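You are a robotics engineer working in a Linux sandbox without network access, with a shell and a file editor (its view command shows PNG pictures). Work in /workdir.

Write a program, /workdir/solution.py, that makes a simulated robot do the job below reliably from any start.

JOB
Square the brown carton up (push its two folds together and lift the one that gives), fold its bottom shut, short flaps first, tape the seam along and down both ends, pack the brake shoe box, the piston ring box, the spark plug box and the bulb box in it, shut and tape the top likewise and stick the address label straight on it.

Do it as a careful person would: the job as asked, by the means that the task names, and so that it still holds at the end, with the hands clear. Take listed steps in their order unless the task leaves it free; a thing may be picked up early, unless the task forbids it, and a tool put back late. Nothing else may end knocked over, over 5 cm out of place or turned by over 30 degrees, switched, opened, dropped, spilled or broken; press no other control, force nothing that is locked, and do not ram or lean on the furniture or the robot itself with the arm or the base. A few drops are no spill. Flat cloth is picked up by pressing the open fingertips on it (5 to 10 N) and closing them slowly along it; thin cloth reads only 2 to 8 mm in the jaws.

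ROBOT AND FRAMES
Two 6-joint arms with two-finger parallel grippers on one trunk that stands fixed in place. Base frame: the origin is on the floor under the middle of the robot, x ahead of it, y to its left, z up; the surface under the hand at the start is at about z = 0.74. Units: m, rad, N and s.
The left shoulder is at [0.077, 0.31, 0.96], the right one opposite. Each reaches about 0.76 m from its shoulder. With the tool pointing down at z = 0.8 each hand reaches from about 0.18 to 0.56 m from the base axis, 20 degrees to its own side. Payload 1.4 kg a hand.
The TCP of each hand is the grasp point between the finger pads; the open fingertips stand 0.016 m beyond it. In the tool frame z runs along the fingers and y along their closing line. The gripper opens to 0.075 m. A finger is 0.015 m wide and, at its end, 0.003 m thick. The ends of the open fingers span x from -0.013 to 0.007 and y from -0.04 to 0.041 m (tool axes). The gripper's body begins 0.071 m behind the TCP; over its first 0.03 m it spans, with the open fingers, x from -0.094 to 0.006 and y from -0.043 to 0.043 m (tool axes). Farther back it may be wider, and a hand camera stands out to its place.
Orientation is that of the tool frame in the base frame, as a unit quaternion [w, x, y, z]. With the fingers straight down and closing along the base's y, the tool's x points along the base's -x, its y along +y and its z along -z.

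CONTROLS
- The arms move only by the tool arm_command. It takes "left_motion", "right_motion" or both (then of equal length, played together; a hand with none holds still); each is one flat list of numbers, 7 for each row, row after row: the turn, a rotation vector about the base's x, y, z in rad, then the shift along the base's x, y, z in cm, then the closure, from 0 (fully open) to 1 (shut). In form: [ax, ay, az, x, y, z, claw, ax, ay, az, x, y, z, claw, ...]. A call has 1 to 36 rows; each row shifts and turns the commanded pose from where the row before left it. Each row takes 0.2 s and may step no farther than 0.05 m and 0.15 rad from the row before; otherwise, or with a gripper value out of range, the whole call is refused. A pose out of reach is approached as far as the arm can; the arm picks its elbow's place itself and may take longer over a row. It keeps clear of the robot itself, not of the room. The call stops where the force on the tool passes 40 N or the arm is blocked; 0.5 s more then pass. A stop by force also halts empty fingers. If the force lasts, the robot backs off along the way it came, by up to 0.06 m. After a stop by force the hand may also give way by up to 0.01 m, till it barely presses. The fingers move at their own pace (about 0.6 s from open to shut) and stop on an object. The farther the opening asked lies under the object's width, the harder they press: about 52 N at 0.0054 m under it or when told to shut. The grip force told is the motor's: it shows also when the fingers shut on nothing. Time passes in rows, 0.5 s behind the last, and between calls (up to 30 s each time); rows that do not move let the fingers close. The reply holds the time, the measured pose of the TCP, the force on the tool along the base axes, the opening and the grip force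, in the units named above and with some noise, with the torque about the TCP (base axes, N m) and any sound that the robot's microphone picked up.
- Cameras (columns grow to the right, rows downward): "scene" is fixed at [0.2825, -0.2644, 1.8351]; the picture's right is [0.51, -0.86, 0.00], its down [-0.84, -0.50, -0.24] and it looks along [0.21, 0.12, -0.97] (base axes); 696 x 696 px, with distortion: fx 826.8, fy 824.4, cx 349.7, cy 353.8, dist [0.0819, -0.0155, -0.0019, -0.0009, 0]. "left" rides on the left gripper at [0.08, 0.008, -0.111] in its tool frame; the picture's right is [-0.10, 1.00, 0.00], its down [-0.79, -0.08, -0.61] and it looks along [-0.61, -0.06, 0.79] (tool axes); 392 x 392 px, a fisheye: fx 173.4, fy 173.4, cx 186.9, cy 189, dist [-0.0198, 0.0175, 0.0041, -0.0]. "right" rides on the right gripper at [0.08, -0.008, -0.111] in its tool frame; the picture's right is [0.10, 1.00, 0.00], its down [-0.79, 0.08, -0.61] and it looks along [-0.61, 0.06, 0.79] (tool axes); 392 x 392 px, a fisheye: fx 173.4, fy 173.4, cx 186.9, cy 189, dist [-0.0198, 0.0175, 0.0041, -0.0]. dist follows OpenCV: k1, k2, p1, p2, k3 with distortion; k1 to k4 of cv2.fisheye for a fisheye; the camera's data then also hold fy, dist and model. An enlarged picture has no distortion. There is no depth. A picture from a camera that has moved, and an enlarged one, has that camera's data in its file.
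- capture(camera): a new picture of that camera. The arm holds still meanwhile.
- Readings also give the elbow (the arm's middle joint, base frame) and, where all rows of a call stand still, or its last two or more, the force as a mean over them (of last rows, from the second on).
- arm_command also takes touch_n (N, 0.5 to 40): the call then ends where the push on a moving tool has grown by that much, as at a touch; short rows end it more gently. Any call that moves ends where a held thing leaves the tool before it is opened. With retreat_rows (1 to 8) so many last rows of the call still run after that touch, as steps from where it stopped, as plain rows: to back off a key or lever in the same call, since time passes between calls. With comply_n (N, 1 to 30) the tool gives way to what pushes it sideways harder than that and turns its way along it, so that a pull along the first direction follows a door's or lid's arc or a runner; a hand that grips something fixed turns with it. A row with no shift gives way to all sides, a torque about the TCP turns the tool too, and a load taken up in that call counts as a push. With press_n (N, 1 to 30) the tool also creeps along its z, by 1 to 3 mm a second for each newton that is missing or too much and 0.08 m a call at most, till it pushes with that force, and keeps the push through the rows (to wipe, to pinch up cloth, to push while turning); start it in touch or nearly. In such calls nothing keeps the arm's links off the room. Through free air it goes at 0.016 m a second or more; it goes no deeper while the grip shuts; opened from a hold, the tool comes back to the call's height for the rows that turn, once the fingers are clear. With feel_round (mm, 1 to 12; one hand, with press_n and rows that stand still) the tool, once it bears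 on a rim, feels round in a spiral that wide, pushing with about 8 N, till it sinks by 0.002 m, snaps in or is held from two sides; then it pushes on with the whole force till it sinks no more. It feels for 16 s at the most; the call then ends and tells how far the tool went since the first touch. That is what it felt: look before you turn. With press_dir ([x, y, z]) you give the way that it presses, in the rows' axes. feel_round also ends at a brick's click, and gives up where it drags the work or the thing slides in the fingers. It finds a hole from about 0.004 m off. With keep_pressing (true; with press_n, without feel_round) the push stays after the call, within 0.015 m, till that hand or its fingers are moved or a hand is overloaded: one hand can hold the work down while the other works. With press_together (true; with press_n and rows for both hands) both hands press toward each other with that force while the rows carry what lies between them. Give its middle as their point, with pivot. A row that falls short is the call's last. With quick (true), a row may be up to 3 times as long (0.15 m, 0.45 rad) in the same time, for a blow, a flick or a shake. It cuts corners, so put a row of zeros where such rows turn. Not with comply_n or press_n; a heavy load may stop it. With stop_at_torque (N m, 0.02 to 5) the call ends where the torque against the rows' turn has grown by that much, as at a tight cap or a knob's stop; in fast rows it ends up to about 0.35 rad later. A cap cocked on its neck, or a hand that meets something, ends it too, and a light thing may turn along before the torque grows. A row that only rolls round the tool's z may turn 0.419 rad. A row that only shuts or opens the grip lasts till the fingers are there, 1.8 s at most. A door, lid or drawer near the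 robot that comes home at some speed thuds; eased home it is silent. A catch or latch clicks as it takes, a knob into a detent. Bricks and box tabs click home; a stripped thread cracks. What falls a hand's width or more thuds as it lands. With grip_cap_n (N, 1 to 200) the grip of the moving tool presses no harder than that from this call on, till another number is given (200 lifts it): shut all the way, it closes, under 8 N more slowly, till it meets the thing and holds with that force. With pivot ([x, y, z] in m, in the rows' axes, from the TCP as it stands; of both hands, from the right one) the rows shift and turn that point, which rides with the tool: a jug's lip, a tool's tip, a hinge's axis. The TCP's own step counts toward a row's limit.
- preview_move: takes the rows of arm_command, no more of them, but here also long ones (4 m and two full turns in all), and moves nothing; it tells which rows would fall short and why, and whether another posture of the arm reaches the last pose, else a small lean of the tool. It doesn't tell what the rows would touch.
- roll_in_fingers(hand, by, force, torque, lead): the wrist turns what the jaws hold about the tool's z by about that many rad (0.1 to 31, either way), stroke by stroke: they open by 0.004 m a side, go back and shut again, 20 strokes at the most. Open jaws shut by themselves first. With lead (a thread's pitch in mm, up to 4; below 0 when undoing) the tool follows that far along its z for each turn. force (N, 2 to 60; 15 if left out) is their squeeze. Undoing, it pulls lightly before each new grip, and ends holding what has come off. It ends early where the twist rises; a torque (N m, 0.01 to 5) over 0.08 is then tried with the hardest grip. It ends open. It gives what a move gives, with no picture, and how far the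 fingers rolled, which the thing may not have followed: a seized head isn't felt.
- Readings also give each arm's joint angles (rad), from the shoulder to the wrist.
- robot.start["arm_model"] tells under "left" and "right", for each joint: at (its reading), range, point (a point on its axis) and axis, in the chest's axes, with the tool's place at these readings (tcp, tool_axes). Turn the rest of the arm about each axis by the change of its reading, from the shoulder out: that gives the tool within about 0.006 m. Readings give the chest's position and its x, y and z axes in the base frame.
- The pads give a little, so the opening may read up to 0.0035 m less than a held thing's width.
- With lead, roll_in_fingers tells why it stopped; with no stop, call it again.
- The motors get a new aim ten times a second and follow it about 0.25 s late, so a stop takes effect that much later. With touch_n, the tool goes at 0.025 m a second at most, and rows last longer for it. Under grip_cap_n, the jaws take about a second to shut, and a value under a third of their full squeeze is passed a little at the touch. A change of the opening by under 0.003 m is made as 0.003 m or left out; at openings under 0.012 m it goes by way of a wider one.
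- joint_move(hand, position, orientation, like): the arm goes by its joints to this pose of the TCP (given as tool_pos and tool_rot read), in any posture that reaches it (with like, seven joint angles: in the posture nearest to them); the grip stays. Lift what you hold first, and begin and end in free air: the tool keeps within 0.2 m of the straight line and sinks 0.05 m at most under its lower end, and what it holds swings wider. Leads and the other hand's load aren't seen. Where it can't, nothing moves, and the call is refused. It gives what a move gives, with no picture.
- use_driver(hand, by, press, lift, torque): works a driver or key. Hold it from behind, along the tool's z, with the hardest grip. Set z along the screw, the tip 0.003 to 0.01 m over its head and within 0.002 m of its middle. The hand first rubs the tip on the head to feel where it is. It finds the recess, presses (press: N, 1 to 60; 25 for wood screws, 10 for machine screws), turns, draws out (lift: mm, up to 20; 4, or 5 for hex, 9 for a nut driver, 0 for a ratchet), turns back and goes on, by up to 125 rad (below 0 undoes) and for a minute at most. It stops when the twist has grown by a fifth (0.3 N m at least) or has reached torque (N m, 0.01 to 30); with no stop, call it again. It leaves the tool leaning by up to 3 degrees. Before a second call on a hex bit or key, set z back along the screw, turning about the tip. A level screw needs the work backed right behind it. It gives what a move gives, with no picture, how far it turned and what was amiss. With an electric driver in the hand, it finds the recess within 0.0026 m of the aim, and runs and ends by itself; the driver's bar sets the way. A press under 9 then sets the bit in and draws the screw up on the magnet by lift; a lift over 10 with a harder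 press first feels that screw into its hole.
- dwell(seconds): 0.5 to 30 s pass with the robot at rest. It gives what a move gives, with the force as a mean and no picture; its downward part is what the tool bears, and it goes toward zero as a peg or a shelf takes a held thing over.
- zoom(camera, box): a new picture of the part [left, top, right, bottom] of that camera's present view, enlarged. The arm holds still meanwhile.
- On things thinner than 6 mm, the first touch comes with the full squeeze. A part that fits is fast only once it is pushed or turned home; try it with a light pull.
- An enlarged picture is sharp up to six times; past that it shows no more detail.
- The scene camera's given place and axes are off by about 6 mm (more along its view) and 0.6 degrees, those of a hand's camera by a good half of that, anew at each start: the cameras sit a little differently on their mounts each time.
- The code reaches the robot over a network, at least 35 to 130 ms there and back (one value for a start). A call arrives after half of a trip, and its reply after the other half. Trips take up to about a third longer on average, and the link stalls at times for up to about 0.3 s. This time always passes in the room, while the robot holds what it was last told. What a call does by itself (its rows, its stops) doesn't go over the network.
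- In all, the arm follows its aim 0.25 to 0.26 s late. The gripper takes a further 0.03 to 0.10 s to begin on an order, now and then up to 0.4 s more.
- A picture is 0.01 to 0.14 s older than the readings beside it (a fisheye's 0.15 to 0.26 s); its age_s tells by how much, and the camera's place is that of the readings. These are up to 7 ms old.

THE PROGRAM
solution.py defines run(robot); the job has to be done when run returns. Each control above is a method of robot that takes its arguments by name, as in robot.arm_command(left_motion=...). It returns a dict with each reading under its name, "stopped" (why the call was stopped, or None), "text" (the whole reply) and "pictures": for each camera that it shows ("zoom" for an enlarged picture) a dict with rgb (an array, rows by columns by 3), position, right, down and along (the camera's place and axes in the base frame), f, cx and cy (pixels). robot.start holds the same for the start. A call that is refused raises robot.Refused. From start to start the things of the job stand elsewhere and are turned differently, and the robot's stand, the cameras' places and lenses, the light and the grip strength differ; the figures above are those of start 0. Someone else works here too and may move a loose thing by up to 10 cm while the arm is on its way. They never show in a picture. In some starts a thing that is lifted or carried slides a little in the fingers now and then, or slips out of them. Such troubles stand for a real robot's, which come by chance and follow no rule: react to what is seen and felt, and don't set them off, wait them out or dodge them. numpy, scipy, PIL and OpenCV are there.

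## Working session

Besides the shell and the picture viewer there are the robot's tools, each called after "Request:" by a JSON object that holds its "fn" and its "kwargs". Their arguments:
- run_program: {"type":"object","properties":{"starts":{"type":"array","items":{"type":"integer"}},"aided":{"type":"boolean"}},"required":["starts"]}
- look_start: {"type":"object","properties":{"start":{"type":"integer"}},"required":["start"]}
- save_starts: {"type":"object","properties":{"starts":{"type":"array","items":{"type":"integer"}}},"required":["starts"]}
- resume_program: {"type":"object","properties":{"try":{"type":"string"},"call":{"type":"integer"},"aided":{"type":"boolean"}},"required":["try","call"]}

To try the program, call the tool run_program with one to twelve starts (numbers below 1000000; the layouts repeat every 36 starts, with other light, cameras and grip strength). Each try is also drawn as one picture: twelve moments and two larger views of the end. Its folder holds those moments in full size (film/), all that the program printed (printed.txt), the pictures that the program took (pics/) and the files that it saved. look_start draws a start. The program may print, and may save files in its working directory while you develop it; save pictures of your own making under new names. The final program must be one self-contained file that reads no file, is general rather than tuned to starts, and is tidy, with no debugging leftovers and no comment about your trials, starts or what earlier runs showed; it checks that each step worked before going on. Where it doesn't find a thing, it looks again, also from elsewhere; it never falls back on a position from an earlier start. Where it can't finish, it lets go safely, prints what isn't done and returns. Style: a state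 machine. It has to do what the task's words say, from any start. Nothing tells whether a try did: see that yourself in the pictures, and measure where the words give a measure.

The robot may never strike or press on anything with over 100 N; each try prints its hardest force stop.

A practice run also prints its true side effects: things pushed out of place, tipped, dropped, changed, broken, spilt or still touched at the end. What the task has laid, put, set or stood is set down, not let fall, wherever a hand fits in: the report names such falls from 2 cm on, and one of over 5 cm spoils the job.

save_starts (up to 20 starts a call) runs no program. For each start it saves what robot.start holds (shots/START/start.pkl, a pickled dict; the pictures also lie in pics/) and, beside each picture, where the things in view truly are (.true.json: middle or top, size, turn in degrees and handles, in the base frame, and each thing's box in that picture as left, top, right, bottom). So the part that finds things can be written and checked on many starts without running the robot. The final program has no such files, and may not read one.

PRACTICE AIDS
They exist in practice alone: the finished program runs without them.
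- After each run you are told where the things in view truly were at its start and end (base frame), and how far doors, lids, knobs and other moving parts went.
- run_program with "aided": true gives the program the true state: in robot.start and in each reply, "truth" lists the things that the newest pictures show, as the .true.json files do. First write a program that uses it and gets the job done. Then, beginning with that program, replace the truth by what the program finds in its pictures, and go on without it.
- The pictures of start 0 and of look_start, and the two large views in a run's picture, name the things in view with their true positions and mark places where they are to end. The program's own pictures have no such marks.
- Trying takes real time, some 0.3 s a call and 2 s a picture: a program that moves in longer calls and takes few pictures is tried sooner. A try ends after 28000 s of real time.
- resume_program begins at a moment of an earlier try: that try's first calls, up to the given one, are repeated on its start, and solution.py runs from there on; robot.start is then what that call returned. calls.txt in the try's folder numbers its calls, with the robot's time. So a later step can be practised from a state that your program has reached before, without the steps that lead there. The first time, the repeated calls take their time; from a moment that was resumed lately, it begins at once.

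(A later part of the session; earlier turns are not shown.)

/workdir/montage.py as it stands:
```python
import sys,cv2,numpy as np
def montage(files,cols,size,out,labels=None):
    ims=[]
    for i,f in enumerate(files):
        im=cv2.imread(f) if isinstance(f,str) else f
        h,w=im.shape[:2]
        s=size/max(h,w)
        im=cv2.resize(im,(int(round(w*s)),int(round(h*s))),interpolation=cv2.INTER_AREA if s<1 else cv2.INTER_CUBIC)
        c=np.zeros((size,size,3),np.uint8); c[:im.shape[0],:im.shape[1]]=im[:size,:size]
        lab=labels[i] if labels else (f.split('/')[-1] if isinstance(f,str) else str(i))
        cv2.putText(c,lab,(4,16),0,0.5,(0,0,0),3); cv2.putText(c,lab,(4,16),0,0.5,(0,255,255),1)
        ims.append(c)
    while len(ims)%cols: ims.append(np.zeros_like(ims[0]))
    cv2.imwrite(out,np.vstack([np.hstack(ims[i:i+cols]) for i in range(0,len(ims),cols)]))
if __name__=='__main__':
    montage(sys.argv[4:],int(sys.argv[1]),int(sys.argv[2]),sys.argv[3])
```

View /workdir/tmp/m1.png

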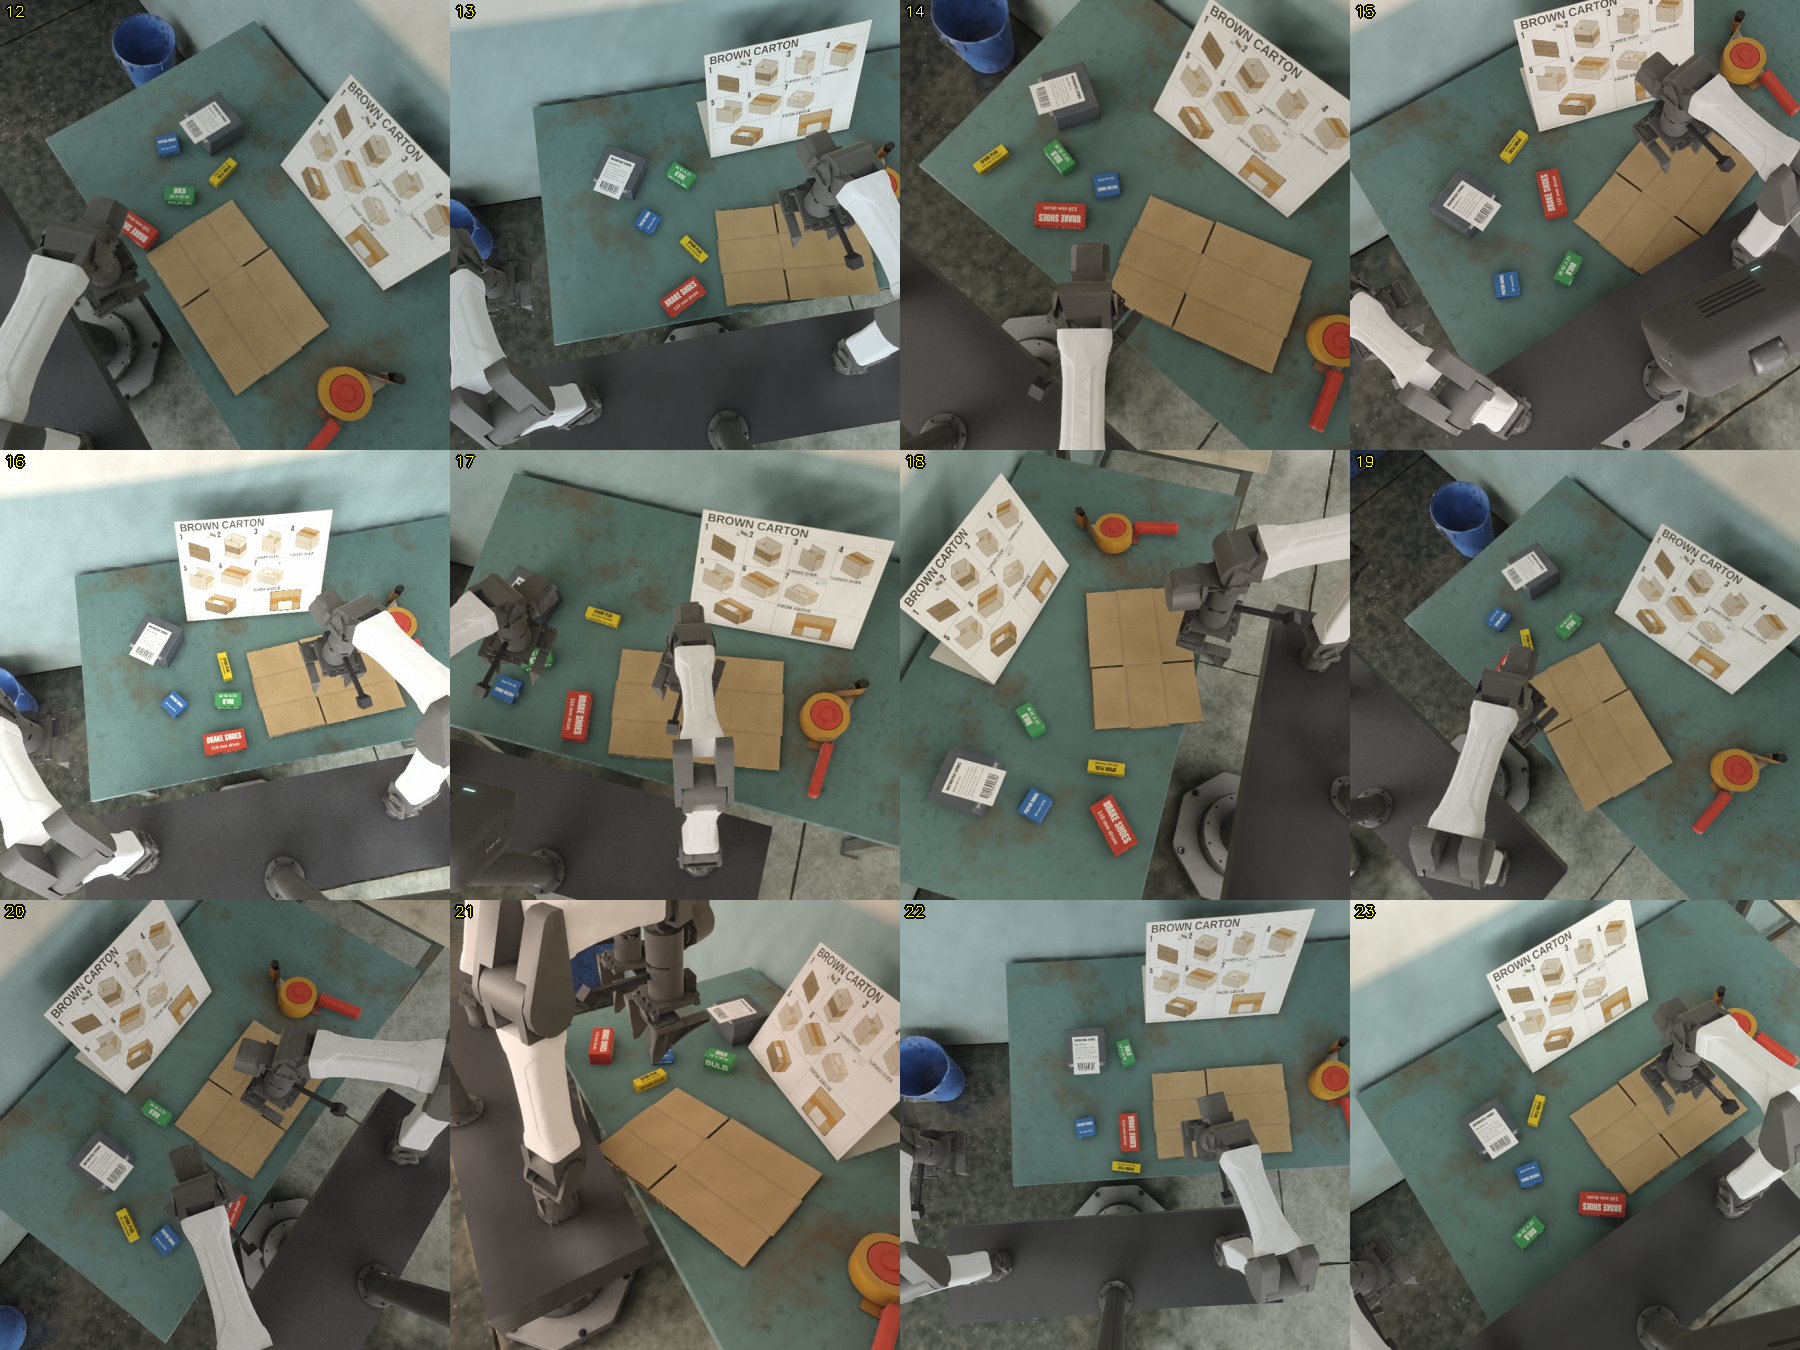

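View /workdir/tmp/m2.png

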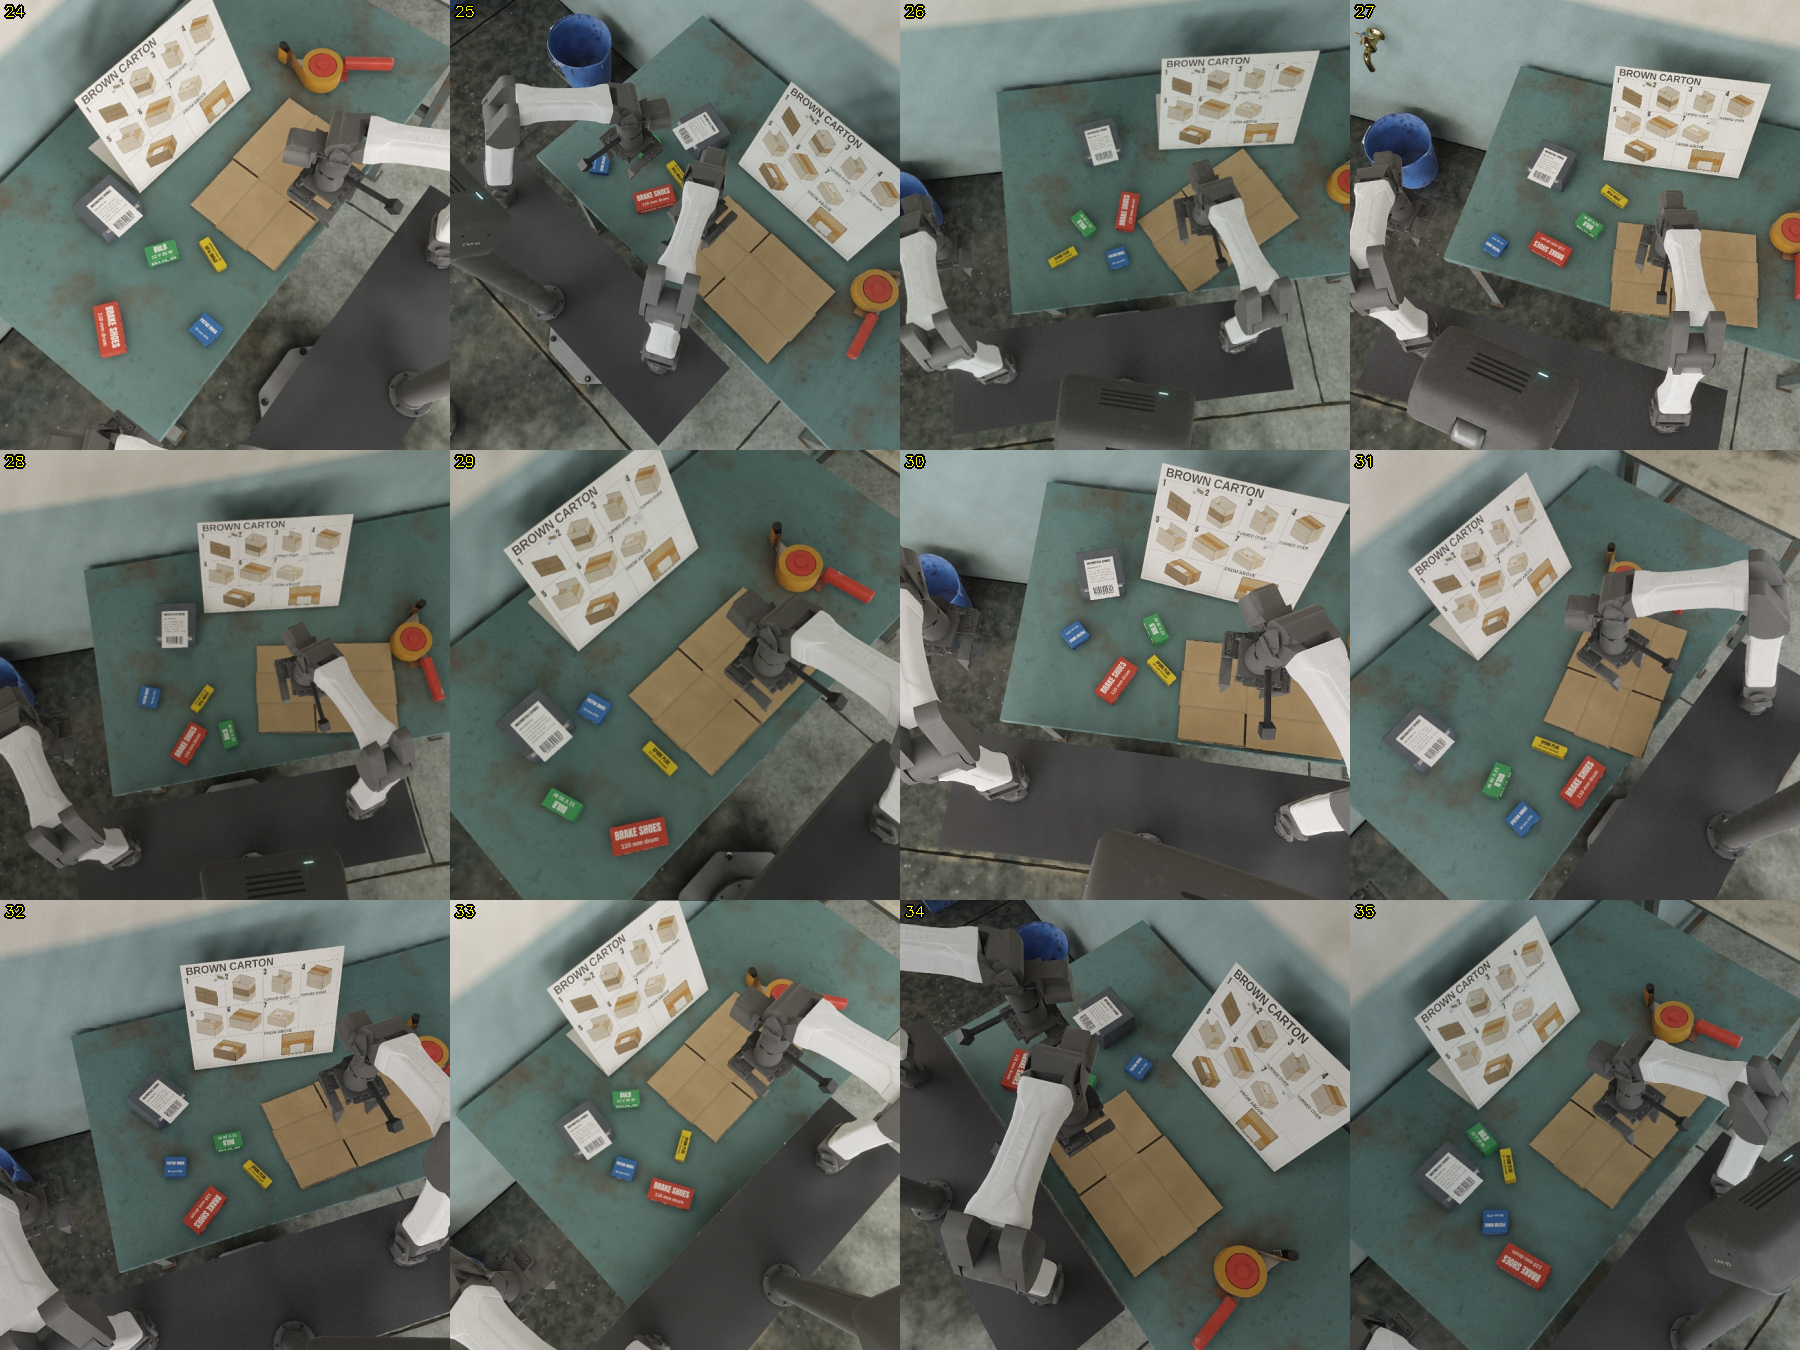

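```bash
cd /workdir; cat > solution.py <<'E'
import numpy as np, json
def run(robot):
    print([m for m in dir(robot) if not m.startswith('_')])
    print(json.dumps(robot.start['truth']))
    for b in [(870,0,1230,290)]:
        pass
    s=696/450
    def z(x0,y0,x1,y1):
        r=robot.zoom(camera='scene',box=[int(x0),int(y0),int(x1),int(y1)])
        print(r['text']); print({k:v for k,v in r['pictures']['zoom'].items() if k!='rgb'}, r['pictures']['zoom']['rgb'].shape)
        return r
    z(320,0,640,240)
    z(325,40,475,190)
    z(470,50,620,200)
    z(340,110,570,230)
    z(530,210,696,420)
    z(540,220,656,336)
    z(80,160,210,290)
    z(250,280,520,480)
E
```

```text
(no output)
```

Request:
{"fn": "run_program", "kwargs": {"starts": [7], "aided": true}}

```text
start 7: the program ran to its end; ended at 1 s after 8 calls; force stops 0; side effects: none; picture: runs/003_start7/film.png
truly, at the start (base frame, m): brown carton middle [0.503, -0.095, 0.742], turned -85.0 degrees; brake shoe box middle [0.454, 0.259, 0.758], turned 78.0 degrees; brown carton inside top [0.459, -0.099, 0.828], turned -85.0 degrees; piston ring box middle [0.651, 0.1, 0.75], turned 107.0 degrees; spark plug box middle [0.567, 0.128, 0.752], turned -77.0 degrees; bulb box middle [0.583, 0.226, 0.759], turned 141.0 degrees; address label middle [0.763, 0.221, 0.815], turned -119.0 degrees; brown carton left bottom flap middle [0.41, -0.068, 0.749], turned to 0.0 degrees (shut 90.0, open 0.0); brown carton front bottom flap middle [0.41, -0.103, 0.742], turned to 0.0 degrees (shut 90.0, open 0.0); brown carton left wall middle [0.5, -0.06, 0.749], turned to 2.0 degrees (shut 90.0, open 0.0); brown carton back bottom flap middle [0.425, -0.273, 0.752], turned to 0.0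 degrees (shut 90.0, open 0.0); brown carton back wall middle [0.519, -0.264, 0.752], turned to 178.0 degrees (shut 90.0, open 0.0); brown carton left top flap middle [0.589, -0.051, 0.749], turned to 0.0 degrees (shut 90.0, open 0.0); brown carton front top flap middle [0.597, -0.086, 0.742], turned to 0.0 degrees (shut 90.0, open 0.0); brown carton back top flap middle [0.612, -0.255, 0.752], turned to 0.0 degrees (shut 90.0, open 0.0)
truly, at the end (base frame, m): brown carton middle [0.503, -0.095, 0.742], turned -85.0 degrees; brake shoe box middle [0.454, 0.259, 0.758], turned 78.0 degrees; brown carton inside top [0.459, -0.099, 0.828], turned -85.0 degrees; piston ring box middle [0.651, 0.1, 0.75], turned 107.0 degrees; spark plug box middle [0.567, 0.128, 0.752], turned -77.0 degrees; bulb box middle [0.583, 0.226, 0.759], turned 141.0 degrees; address label middle [0.763, 0.221, 0.815], turned -119.0 degrees; brown carton left bottom flap middle [0.41, -0.068, 0.749], turned to 0.0 degrees (shut 90.0, open 0.0); brown carton front bottom flap middle [0.41, -0.103, 0.742], turned to 0.0 degrees (shut 90.0, open 0.0); brown carton left wall middle [0.5, -0.06, 0.749], turned to 2.0 degrees (shut 90.0, open 0.0); brown carton back bottom flap middle [0.425, -0.273, 0.752], turned to 0.0 degrees (shut 90.0, open 0.0); brown carton back wall middle [0.519, -0.264, 0.752], turned to 178.0 degrees (shut 90.0, open 0.0); brown carton left top flap middle [0.589, -0.051, 0.749], turned to 0.0 degrees (shut 90.0, open 0.0); brown carton front top flap middle [0.597, -0.086, 0.742], turned to 0.0 degrees (shut 90.0, open 0.0); brown carton back top flap middle [0.612, -0.255, 0.752], turned to 0.0 degrees (shut 90.0, open 0.0)
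truly, parts that move: brown carton left bottom flap turns from 90 (shut) to 0 (open) degrees: 0 at the start, 0 to 0 on the way, 0 at the end; brown carton front bottom flap turns from 90 (shut) to 0 (open) degrees: 0 at the start, 0 to 0 on the way, 0 at the end; brown carton left wall turns from 90 (shut) to 0 (open) degrees: 2 at the start, 2 to 2 on the way, 2 at the end; brown carton back bottom flap turns from 90 (shut) to 0 (open) degrees: 0 at the start, 0 to 0 on the way, 0 at the end; brown carton back wall turns from 90 (shut) to 0 (open) degrees: 178 at the start, 178 to 178 on the way, 178 at the end; brown carton left top flap turns from 90 (shut) to 0 (open) degrees: 0 at the start, 0 to 0 on the way, 0 at the end; brown carton front top flap turns from 90 (shut) to 0 (open) degrees: 0 at the start, 0 to 0 on the way, 0 at the end; brown carton back top flap turns from 90 (shut) to 0 (open) degrees: 0 at the start, 0 to 0 on the way, 0 at the end
, "now": 0.0, "shut_open": [90.0, 0.0]}]
2.21 times; it has an f, cx and cy of its own
{'position': array([ 0.3884, -0.1302,  1.9016]), 'right': array([ 0.0016, -1.    ,  0.    ]), 'down': array([-0.9881, -0.0016, -0.1541]), 'along': array([ 1.541e-01,  2.000e-04, -9.881e-01]), 'f': 1488.3, 'cx': 65.2, 'cy': 769.1, 'age_s': 0.08} (696, 696, 3)
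4.67 times; it has an f, cx and cy of its own
{'position': array([ 0.3884, -0.1302,  1.9016]), 'right': array([ 0.0016, -1.    ,  0.    ]), 'down': array([-0.9881, -0.0016, -0.1541]), 'along': array([ 1.541e-01,  2.000e-04, -9.881e-01]), 'f': 3151.5, 'cx': 114.6, 'cy': 1450.0, 'age_s': 0.113} (696, 696, 3)
4.71 times; it has an f, cx and cy of its own
{'position': array([ 0.3884, -0.1302,  1.9016]), 'right': array([ 0.0016, -1.    ,  0.    ]), 'down': array([-0.9881, -0.0016, -0.1541]), 'along': array([ 1.541e-01,  2.000e-04, -9.881e-01]), 'f': 3173.7, 'cx': -556.2, 'cy': 1407.1, 'age_s': 0.08} (696, 696, 3)
3.06 times; it has an f, cx and cy of its own
{'position': array([ 0.3884, -0.1302,  1.9016]), 'right': array([ 0.0016, -1.    ,  0.    ]), 'down': array([-0.9881, -0.0016, -0.1541]), 'along': array([ 1.541e-01,  2.000e-04, -9.881e-01]), 'f': 2061.5, 'cx': 29.4, 'cy': 904.5, 'age_s': 0.113} (696, 696, 3)
3.33 times; it has an f, cx and cy of its own
{'position': array([ 0.3884, -0.1302,  1.9016]), 'right': array([ 0.0016, -1.    ,  0.    ]), 'down': array([-0.9881, -0.0016, -0.1541]), 'along': array([ 1.541e-01,  2.000e-04, -9.881e-01]), 'f': 2247.8, 'cx': -465.9, 'cy': 475.5, 'age_s': 0.08} (696, 696, 3)
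6.03 times; it has an f, cx and cy of its own
{'position': array([ 0.3884, -0.1302,  1.9016]), 'right': array([ 0.0016, -1.    ,  0.    ]), 'down': array([-0.9881, -0.0016, -0.1541]), 'along': array([ 1.541e-01,  2.000e-04, -9.881e-01]), 'f': 4065.9, 'cx': -1130.6, 'cy': 800.5, 'age_s': 0.103} (696, 696, 3)
5.39 times; it has an f, cx and cy of its own
{'position': array([ 0.3884, -0.1302,  1.9016]), 'right': array([ 0.0016, -1.    ,  0.    ]), 'down': array([-0.9881, -0.0016, -0.1541]), 'along': array([ 1.541e-01,  2.000e-04, -9.881e-01]), 'f': 3635.5, 'cx': 1436.8, 'cy': 1035.0, 'age_s': 0.059} (696, 696, 3)
2.59 times; it has an f, cx and cy of its own
{'position': array([ 0.3884, -0.1302,  1.9016]), 'right': array([ 0.0016, -1.    ,  0.    ]), 'down': array([-0.9881, -0.0016, -0.1541]), 'along': array([ 1.541e-01,  2.000e-04, -9.881e-01]), 'f': 1744.8, 'cx': 257.2, 'cy': 280.1, 'age_s': 0.093} (696, 696, 3)
```

```bash
cd /workdir; ls -R runs | head -50; cat runs/003_start7/printed.txt | head -5 | cut -c1-1500; cat runs/003_start7/calls.txt
```

```text
runs:
003_start7

runs/003_start7:
calls.txt
film
film.png
pics
printed.txt
solution.py

runs/003_start7/film:
00_0s.png
01_0s.png
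02_0s.png
03_0s.png
04_0s.png
05_0s.png
06_1s.png
07_1s.png
08_1s.png
09_1s.png
10_1s.png
11_1s.png

runs/003_start7/pics:
000_left.json
000_left.png
000_right.json
000_right.png
000_scene.json
000_scene.png
001_zoom.json
001_zoom.png
002_zoom.json
002_zoom.png
003_zoom.json
003_zoom.png
004_zoom.json
004_zoom.png
005_zoom.json
005_zoom.png
006_zoom.json
006_zoom.png
007_zoom.json
007_zoom.png
008_zoom.json
008_zoom.png
['Refused', 'start']
[{"name": "brown carton", "centre": [0.503, -0.095, 0.742], "size": [0.24, 0.101, 0.004], "yaw": -85.0, "tilt": 0, "foot_top_z": [0.74, 0.743]}, {"name": "brake shoe box", "centre": [0.454, 0.259, 0.758], "size": [0.115, 0.055, 0.036], "yaw": 78.0, "tilt": 0, "foot_top_z": [0.74, 0.776]}, {"name": "brown carton inside", "top": [0.459, -0.099, 0.828], "size": [0.228, 0.158], "yaw": -85.0}, {"name": "piston ring box", "centre": [0.651, 0.1, 0.75], "size": [0.058, 0.056, 0.02], "yaw": 107.0, "tilt": 0, "foot_top_z": [0.74, 0.76]}, {"name": "spark plug box", "centre": [0.567, 0.128, 0.752], "size": [0.085, 0.026, 0.024], "yaw": -77.0, "tilt": 0, "foot_top_z": [0.74, 0.764]}, {"name": "bulb box", "centre": [0.583, 0.226, 0.759], "size": [0.075, 0.04, 0.038], "yaw": 141.0, "tilt": 0, "foot_top_z": [0.74, 0.778]}, {"name": "address label", "centre": [0.763, 0.221, 0.815], "size": [0.076, 0.114, 0.0], "yaw": -119.0, "tilt": 0, "foot_top_z": [0.814, 0.816]}, {"name": "brown carton left bottom flap", "centre": [0.41, -0.068, 0.749], "handles": [[0.378, -0.098, 0.75]], "moves": "turns", "axis": [0.09, -1.0, 0.03], "pivot": [0.453, -0.064, 0.749], "now": 0.0, "shut_open": [90.0, 0.0]}, {"name": "brown carton front bottom flap", "centre": [0.41, -0.103, 0.742], "handles": [[0.371, -0.068, 0.742]], "moves": "turns", "axis": [-0.09, 1.0, 0.0], "pivot":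 [0.453, -0.099, 0.742], "now": 0.0, "shut_open": [90.0, 0.0]}, {"name": "brown carton left wall", "centre": [0.5, -0.06, 0.749], "moves": "t
2.21 times; it has an f, cx and cy of its own
{'position': array([ 0.3884, -0.1302,  1.9016]), 'right': array([ 0.0016, -1.    ,  0.    ]), 'down': array([-0.9881, -0.0016, -0.1541]), 'along': array([ 1.541e-01,  2.000e-04, -9.881e-01]), 'f': 1488.3, 'cx': 65.2, 'cy': 769.1, 'age_s': 0.08} (696, 696, 3)
4.67 times; it has an f, cx and cy of its own
1 0.1 s zoom
2 0.2 s zoom
3 0.3 s zoom
4 0.4 s zoom
5 0.5 s zoom
6 0.6 s zoom
7 0.7 s zoom
8 0.8 s zoom
```

View /workdir/runs/003_start7/film.png

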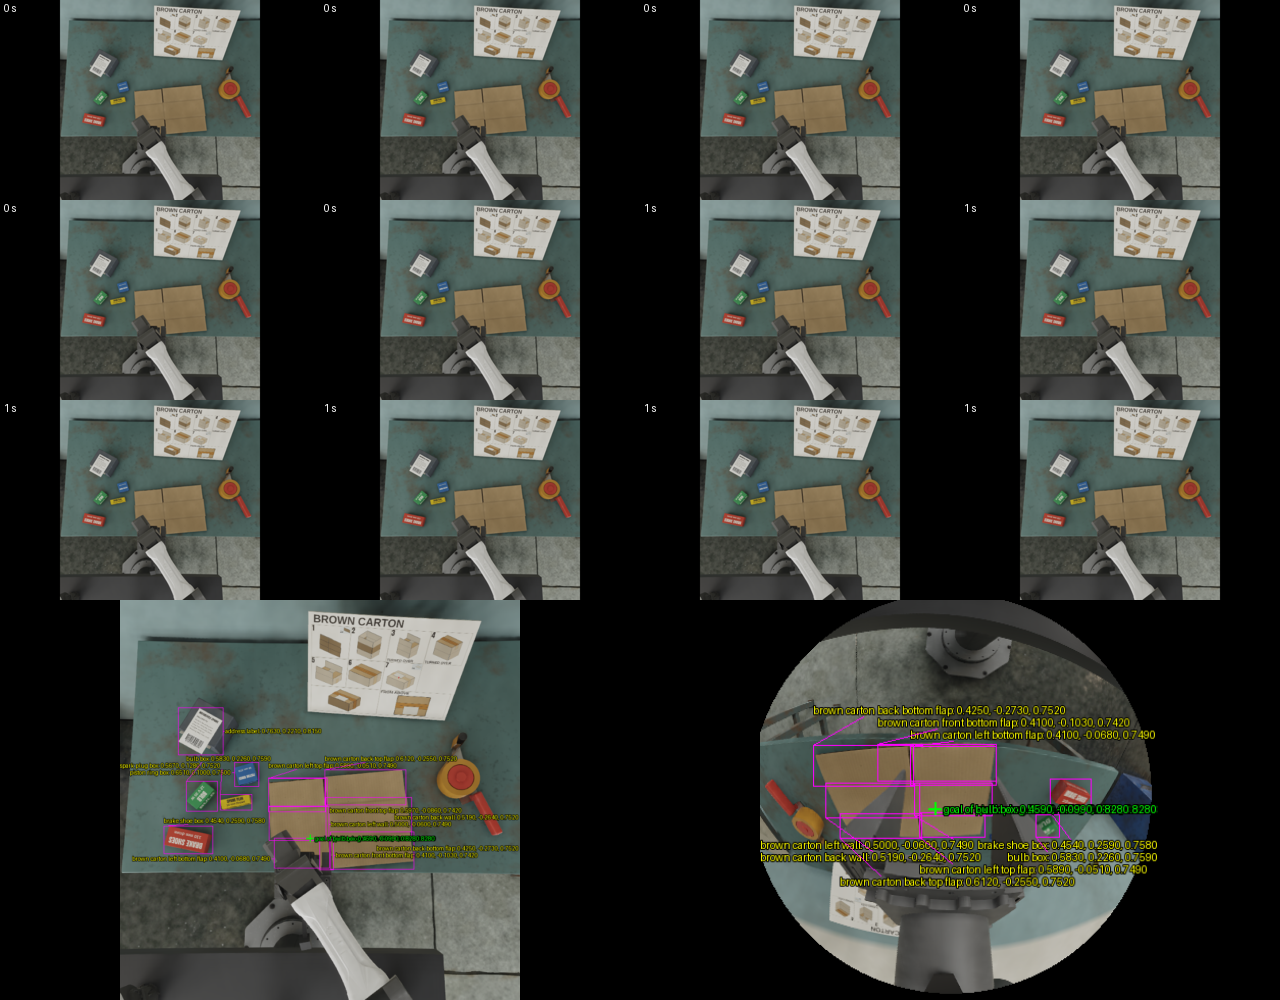

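```bash
cd /workdir; python3 montage.py 2 696 tmp/a.png runs/003_start7/pics/00[1-4]_zoom.png;  python3 montage.py 2 696 tmp/b.png runs/003_start7/pics/00[5-8]_zoom.png
```

```text
(no output)
```

View /workdir/tmp/a.png

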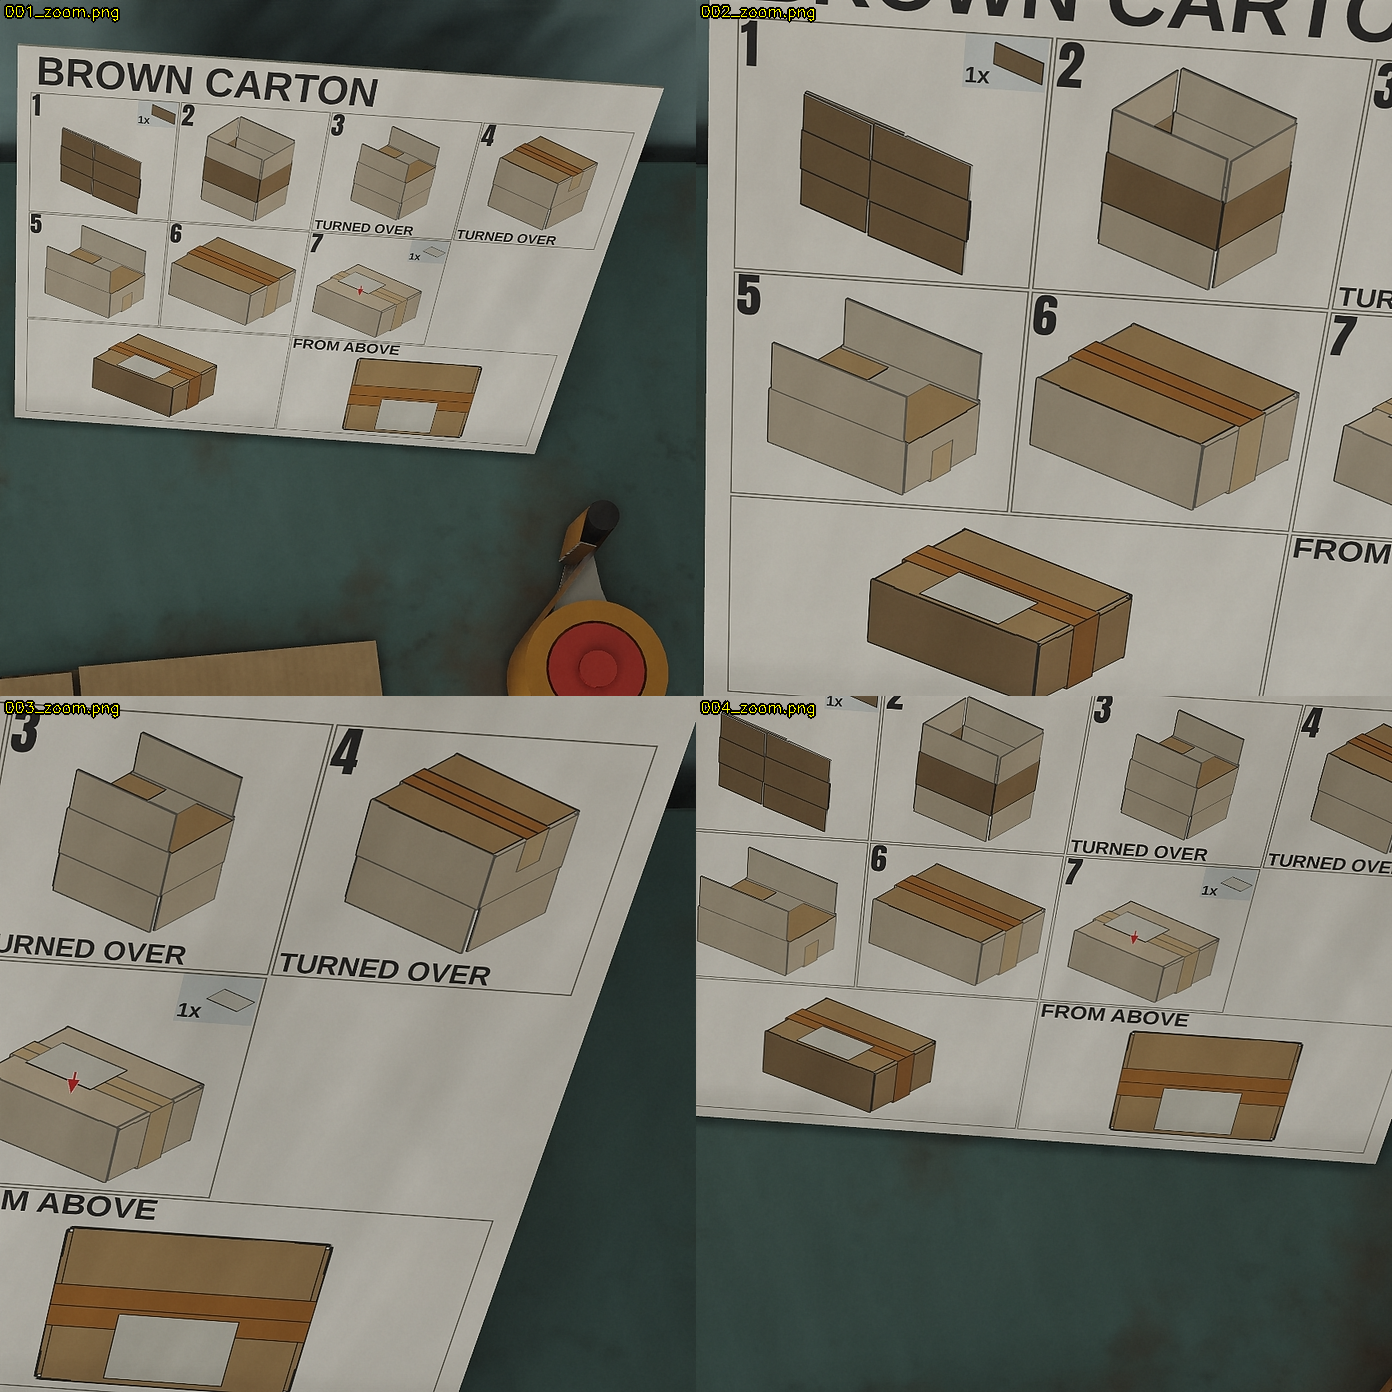

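View /workdir/tmp/b.png

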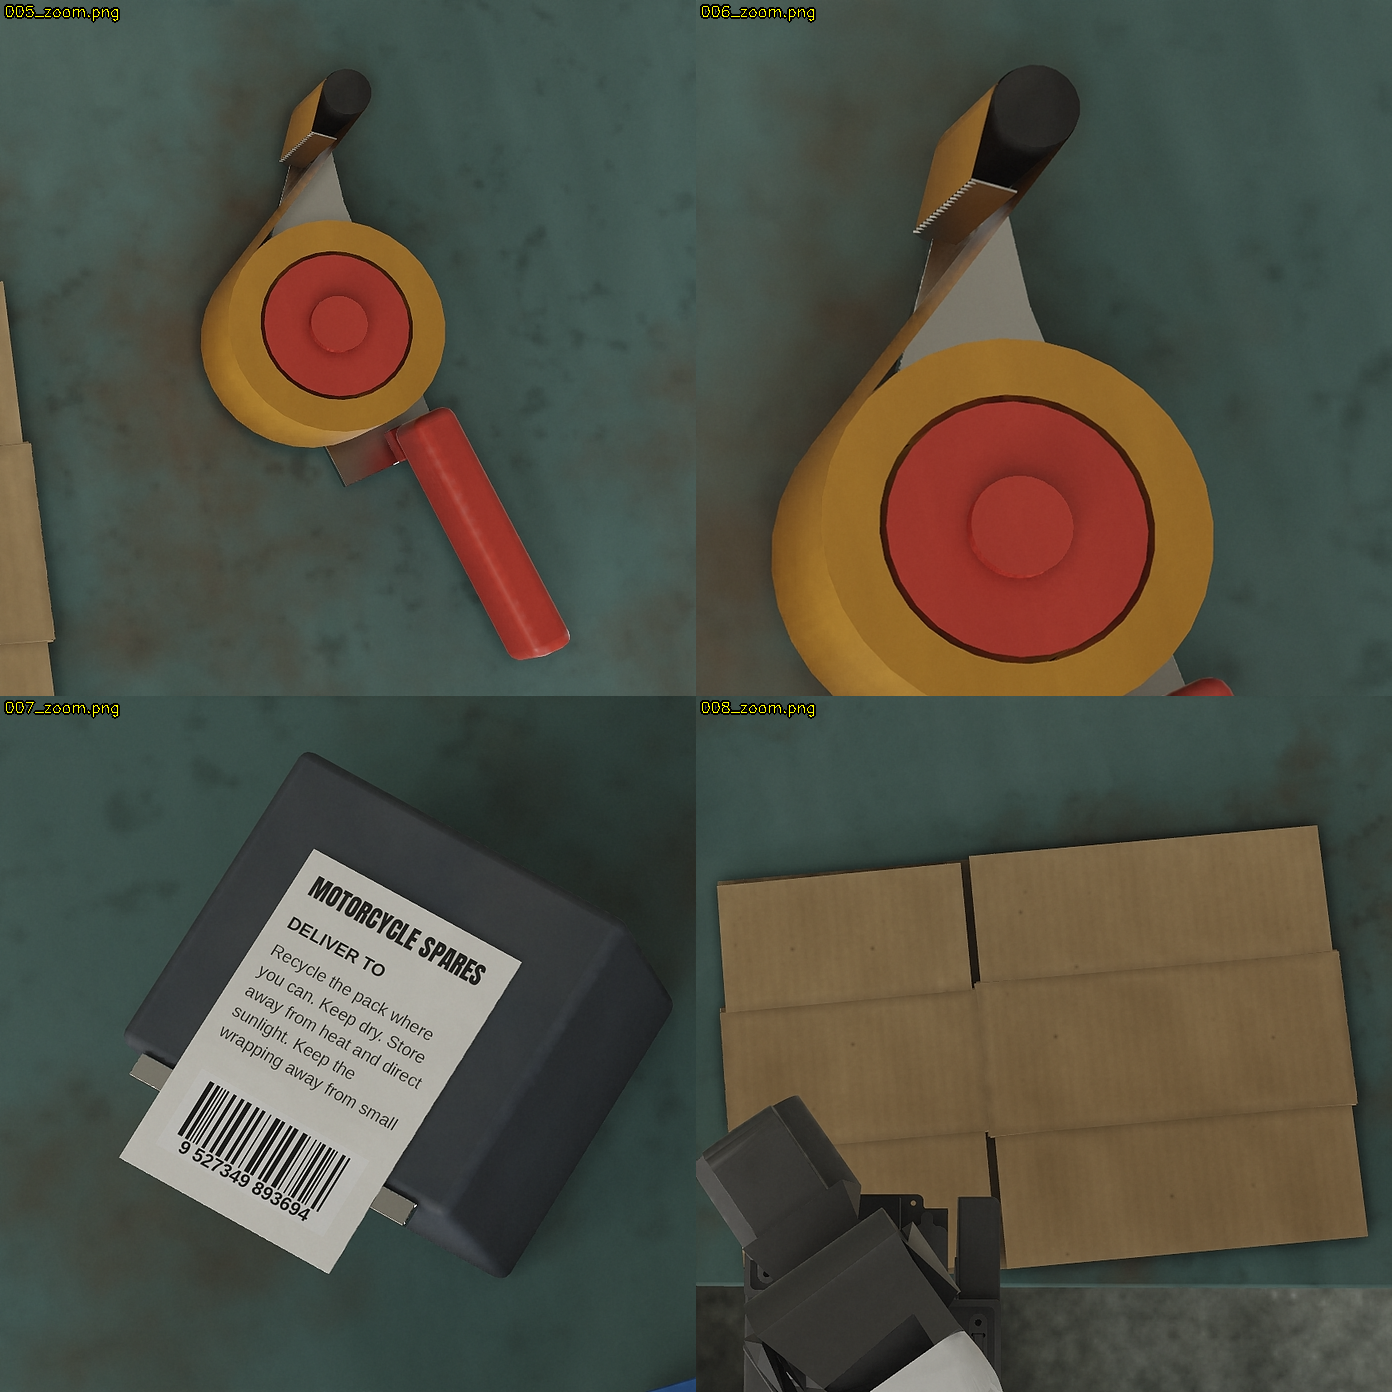

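```bash
cd /workdir; python3 -c "
import pickle,numpy as np
np.set_printoptions(precision=4,suppress=True,linewidth=160)
from scipy.spatial.transform import Rotation as Ro
for st in (0,7,21):
  s=pickle.load(open(f'shots/{st}/start.pkl','rb'))
  print(s['chest position'],s['chest axes'])
  for h in ('left','right'):
    m=s['arm_model'][h]
    P=np.array(m['point']);A=np.array(m['axis']);q=np.array(m['at']);tcp=np.array(m['tcp']);R=np.array(m['tool_axes']).T
    tgt=np.array([0,0,0,np.pi/2,0,np.pi/2,0])
    for i in range(7):
        if i==2: continue
        r=Ro.from_rotvec(A[i]/np.linalg.norm(A[i])*(tgt[i]-q[i])).as_matrix()
        for j in range(i+1,7):
            P[j]=P[i]+r@(P[j]-P[i]);A[j]=r@A[j]
        tcp=P[i]+r@(tcp-P[i]);R=r@R
    if st==0 or h=='right': print(h);print(np.hstack([P,A]));print(tcp);print(R)
for st in range(36):
  s=pickle.load(open(f'shots/{st}/start.pkl','rb'))
  c=s['pictures']['scene']
  print(st,s['left_tool_pos'],s['right_tool_pos'],c['position'],c['f'],s['chest position'][2])
"
```

```text
[-0.0001, -0.0, 0.9599] [[1.0, -0.0004, 0.0], [0.0004, 1.0, 0.0], [0.0, 0.0, 1.0]]
left
[[ 0.06    0.3    -0.0409  0.      0.     -1.    ]
 [ 0.08    0.3     0.      0.0001  1.      0.    ]
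 [ 0.08    0.3     0.      0.      0.      0.    ]
 [ 0.08    0.3     0.264   0.0001  1.     -0.    ]
 [ 0.325   0.3     0.324   0.0001  1.     -0.    ]
 [ 0.399   0.3     0.3635 -0.      0.      1.    ]
 [ 0.4343  0.3     0.324  -1.      0.0001  0.    ]]
[0.5653 0.2999 0.2801]
[[-0.0001  0.0001  1.    ]
 [-0.      1.     -0.0001]
 [-1.     -0.     -0.    ]]
right
[[ 0.06   -0.3    -0.0409  0.      0.      1.    ]
 [ 0.08   -0.3     0.     -0.0001  1.      0.    ]
 [ 0.08   -0.3     0.      0.      0.      0.    ]
 [ 0.08   -0.2999  0.264  -0.0001  1.     -0.    ]
 [ 0.325  -0.3     0.324  -0.0001  1.     -0.    ]
 [ 0.399  -0.3     0.3635  0.      0.     -1.    ]
 [ 0.4343 -0.3     0.324   1.      0.0002  0.    ]]
[ 0.5652 -0.3     0.28  ]
[[ 0.0001 -0.0001  1.    ]
 [ 0.      1.      0.0002]
 [-1.      0.      0.    ]]
[0.0001, -0.0, 0.96] [[1.0, 0.0, 0.0], [0.0, 1.0, 0.0], [0.0, 0.0, 1.0]]
right
[[ 0.06   -0.3    -0.0409  0.      0.      1.    ]
 [ 0.08   -0.3     0.     -0.0001  1.      0.    ]
 [ 0.08   -0.3     0.      0.      0.      0.    ]
 [ 0.08   -0.3     0.264  -0.0001  1.      0.    ]
 [ 0.325  -0.3     0.324  -0.0001  1.      0.    ]
 [ 0.399  -0.3     0.3636 -0.     -0.     -1.    ]
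 [ 0.4343 -0.2999  0.3241  1.      0.0001  0.    ]]
[ 0.5652 -0.2999  0.2801]
[[-0.     -0.0001  1.    ]
 [ 0.0001  1.      0.0001]
 [-1.      0.0001  0.    ]]
[0.0002, 0.0002, 0.9599] [[1.0, -0.0004, 0.0], [0.0004, 1.0, 0.0], [0.0, 0.0, 1.0]]
right
[[ 0.06   -0.3    -0.0409  0.      0.      1.    ]
 [ 0.08   -0.3     0.      0.0001  1.      0.    ]
 [ 0.08   -0.3     0.      0.      0.      0.    ]
 [ 0.0801 -0.3     0.264   0.0001  1.      0.    ]
 [ 0.325  -0.3     0.324   0.0001  1.      0.    ]
 [ 0.3991 -0.3     0.3636  0.0001 -0.     -1.    ]
 [ 0.4343 -0.3     0.324   1.     -0.0001  0.0001]]
[ 0.5654 -0.3     0.2801]
[[ 0.0001  0.0001  1.    ]
 [-0.      1.     -0.0001]
 [-1.     -0.      0.0001]]
0 [0.2748, 0.4464, 0.9534] [0.3016, -0.1395, 0.9572] [ 0.2825 -0.2644  1.8351] 826.8 0.9599
1 [0.2908, 0.4188, 0.9537] [0.2836, -0.1758, 1.021] [ 0.2824 -0.0183  1.8803] 707.1 0.9601
2 [0.2633, 0.46, 0.9759] [0.3047, -0.1301, 0.955] [0.363  0.1135 1.8844] 732.0 0.96
3 [0.259, 0.0772, 1.003] [0.2913, -0.16, 0.9999] [ 0.2669 -0.408   1.7869] 569.1 0.96
4 [0.2894, 0.4149, 0.9536] [0.3333, -0.2107, 0.9557] [0.1142 0.1718 1.7794] 660.5 0.9601
5 [0.2824, 0.4352, 0.9528] [0.2995, -0.1442, 0.9918] [0.2026 0.2272 1.8124] 740.5 0.9599
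6 [0.3036, 0.3856, 0.9555] [0.3238, -0.2975, 0.9889] [ 0.1996 -0.0832  1.9141] 538.4 0.96
7 [0.252, 0.4719, 1.0163] [0.3187, -0.0878, 0.9562] [ 0.3884 -0.1302  1.9016] 674.4 0.96
8 [0.2716, 0.4558, 0.99] [0.3041, -0.1337, 0.9557] [ 0.0537 -0.0008  1.8536] 547.0 0.9601
9 [0.2516, 0.4759, 0.9942] [0.312, -0.1133, 0.9563] [0.0803 0.3713 2.1274] 929.9 0.9601
10 [0.2922, 0.4142, 0.9516] [0.3308, -0.2136, 0.9556] [0.2155 0.0028 1.863 ] 587.0 0.9599
11 [0.2731, 0.4467, 0.9945] [0.3306, -0.2144, 0.9552] [0.2486 0.0943 1.8471] 652.0 0.9599
12 [0.2644, 0.4621, 1.0118] [0.2573, -0.0833, 0.9892] [ 0.3862 -0.3379  1.7854] 635.6 0.96
13 [0.2885, 0.4194, 0.9549] [0.3165, -0.2352, 1.0231] [0.1519 0.0674 1.8752] 637.2 0.96
14 [0.2449, 0.4838, 0.9892] [0.2621, -0.0808, 1.007] [ 0.312  -0.1451  1.8641] 744.6 0.9598
15 [0.2937, 0.407, 0.9541] [0.2997, -0.2584, 1.0205] [0.0143 0.1763 2.167 ] 929.9 0.96
16 [0.2717, 0.4461, 0.9993] [0.3435, -0.1919, 0.9565] [0.1133 0.1114 1.8069] 584.5 0.9601
17 [0.3027, 0.1436, 0.9876] [0.3478, -0.1843, 0.955] [-0.0044 -0.2712  2.1621] 929.9 0.9602
18 [0.2773, 0.4383, 0.9539] [0.2797, -0.182, 1.0191] [0.3483 0.3206 1.8072] 700.6 0.96
19 [0.2739, 0.4503, 0.9523] [0.3073, -0.1285, 0.9929] [ 0.334  -0.3042  1.8194] 576.5 0.96
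20 [0.3234, 0.0926, 0.9549] [0.3398, -0.1998, 0.9546] [0.2992 0.1131 1.7731] 582.4 0.9601
21 [0.3225, 0.0941, 0.956] [0.2896, -0.1644, 1.02] [ 0.0557 -0.7262  1.4774] 665.3 0.9599
22 [0.3013, 0.3896, 0.9512] [0.3025, -0.2531, 0.9541] [ 0.2662 -0.0535  1.914 ] 580.6 0.9601
23 [0.3075, 0.3769, 0.9551] [0.2931, -0.3352, 0.9552] [0.1315 0.0814 1.8456] 656.2 0.9601
24 [0.2806, 0.4351, 0.9557] [0.2794, -0.1838, 1.0104] [0.1563 0.3378 2.1313] 929.9 0.96
25 [0.3157, 0.1015, 0.9561] [0.2989, -0.1483, 0.9887] [ 0.0477 -0.3751  2.1077] 765.4 0.96
26 [0.3034, 0.3857, 0.9781] [0.3143, -0.239, 0.9872] [ 0.0773 -0.0291  2.1953] 754.1 0.9599
27 [0.2829, 0.4338, 0.9522] [0.3704, -0.2, 0.9558] [-0.0116 -0.1071  2.1425] 770.8 0.9599
28 [0.2892, 0.4187, 1.0088] [0.3398, -0.2014, 0.9764] [0.1091 0.0339 2.182 ] 763.7 0.9602
29 [0.2961, 0.4036, 0.9529] [0.3673, -0.3189, 0.9552] [0.2854 0.0426 1.8668] 772.0 0.96
30 [0.2795, 0.4372, 1.0098] [0.2955, -0.1519, 1.015] [0.082  0.0591 1.8179] 649.2 0.96
31 [0.3192, 0.5285, 0.9573] [0.3077, -0.1249, 0.9569] [0.1205 0.3044 1.8327] 690.4 0.96
32 [0.2939, 0.4083, 0.9917] [0.3707, -0.2808, 0.9566] [0.1095 0.105  1.8276] 633.8 0.9601
33 [0.3035, 0.386, 0.9522] [0.2735, -0.2845, 1.0083] [0.1816 0.1013 1.8304] 613.6 0.9601
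34 [0.3111, 0.1269, 0.9832] [0.2524, -0.1032, 1.0189] [ 0.2252 -0.3668  1.7331] 598.0 0.96
35 [0.3031, 0.3938, 0.9547] [0.2889, -0.2672, 0.9551] [0.0253 0.2887 2.1363] 929.9 0.9599
```

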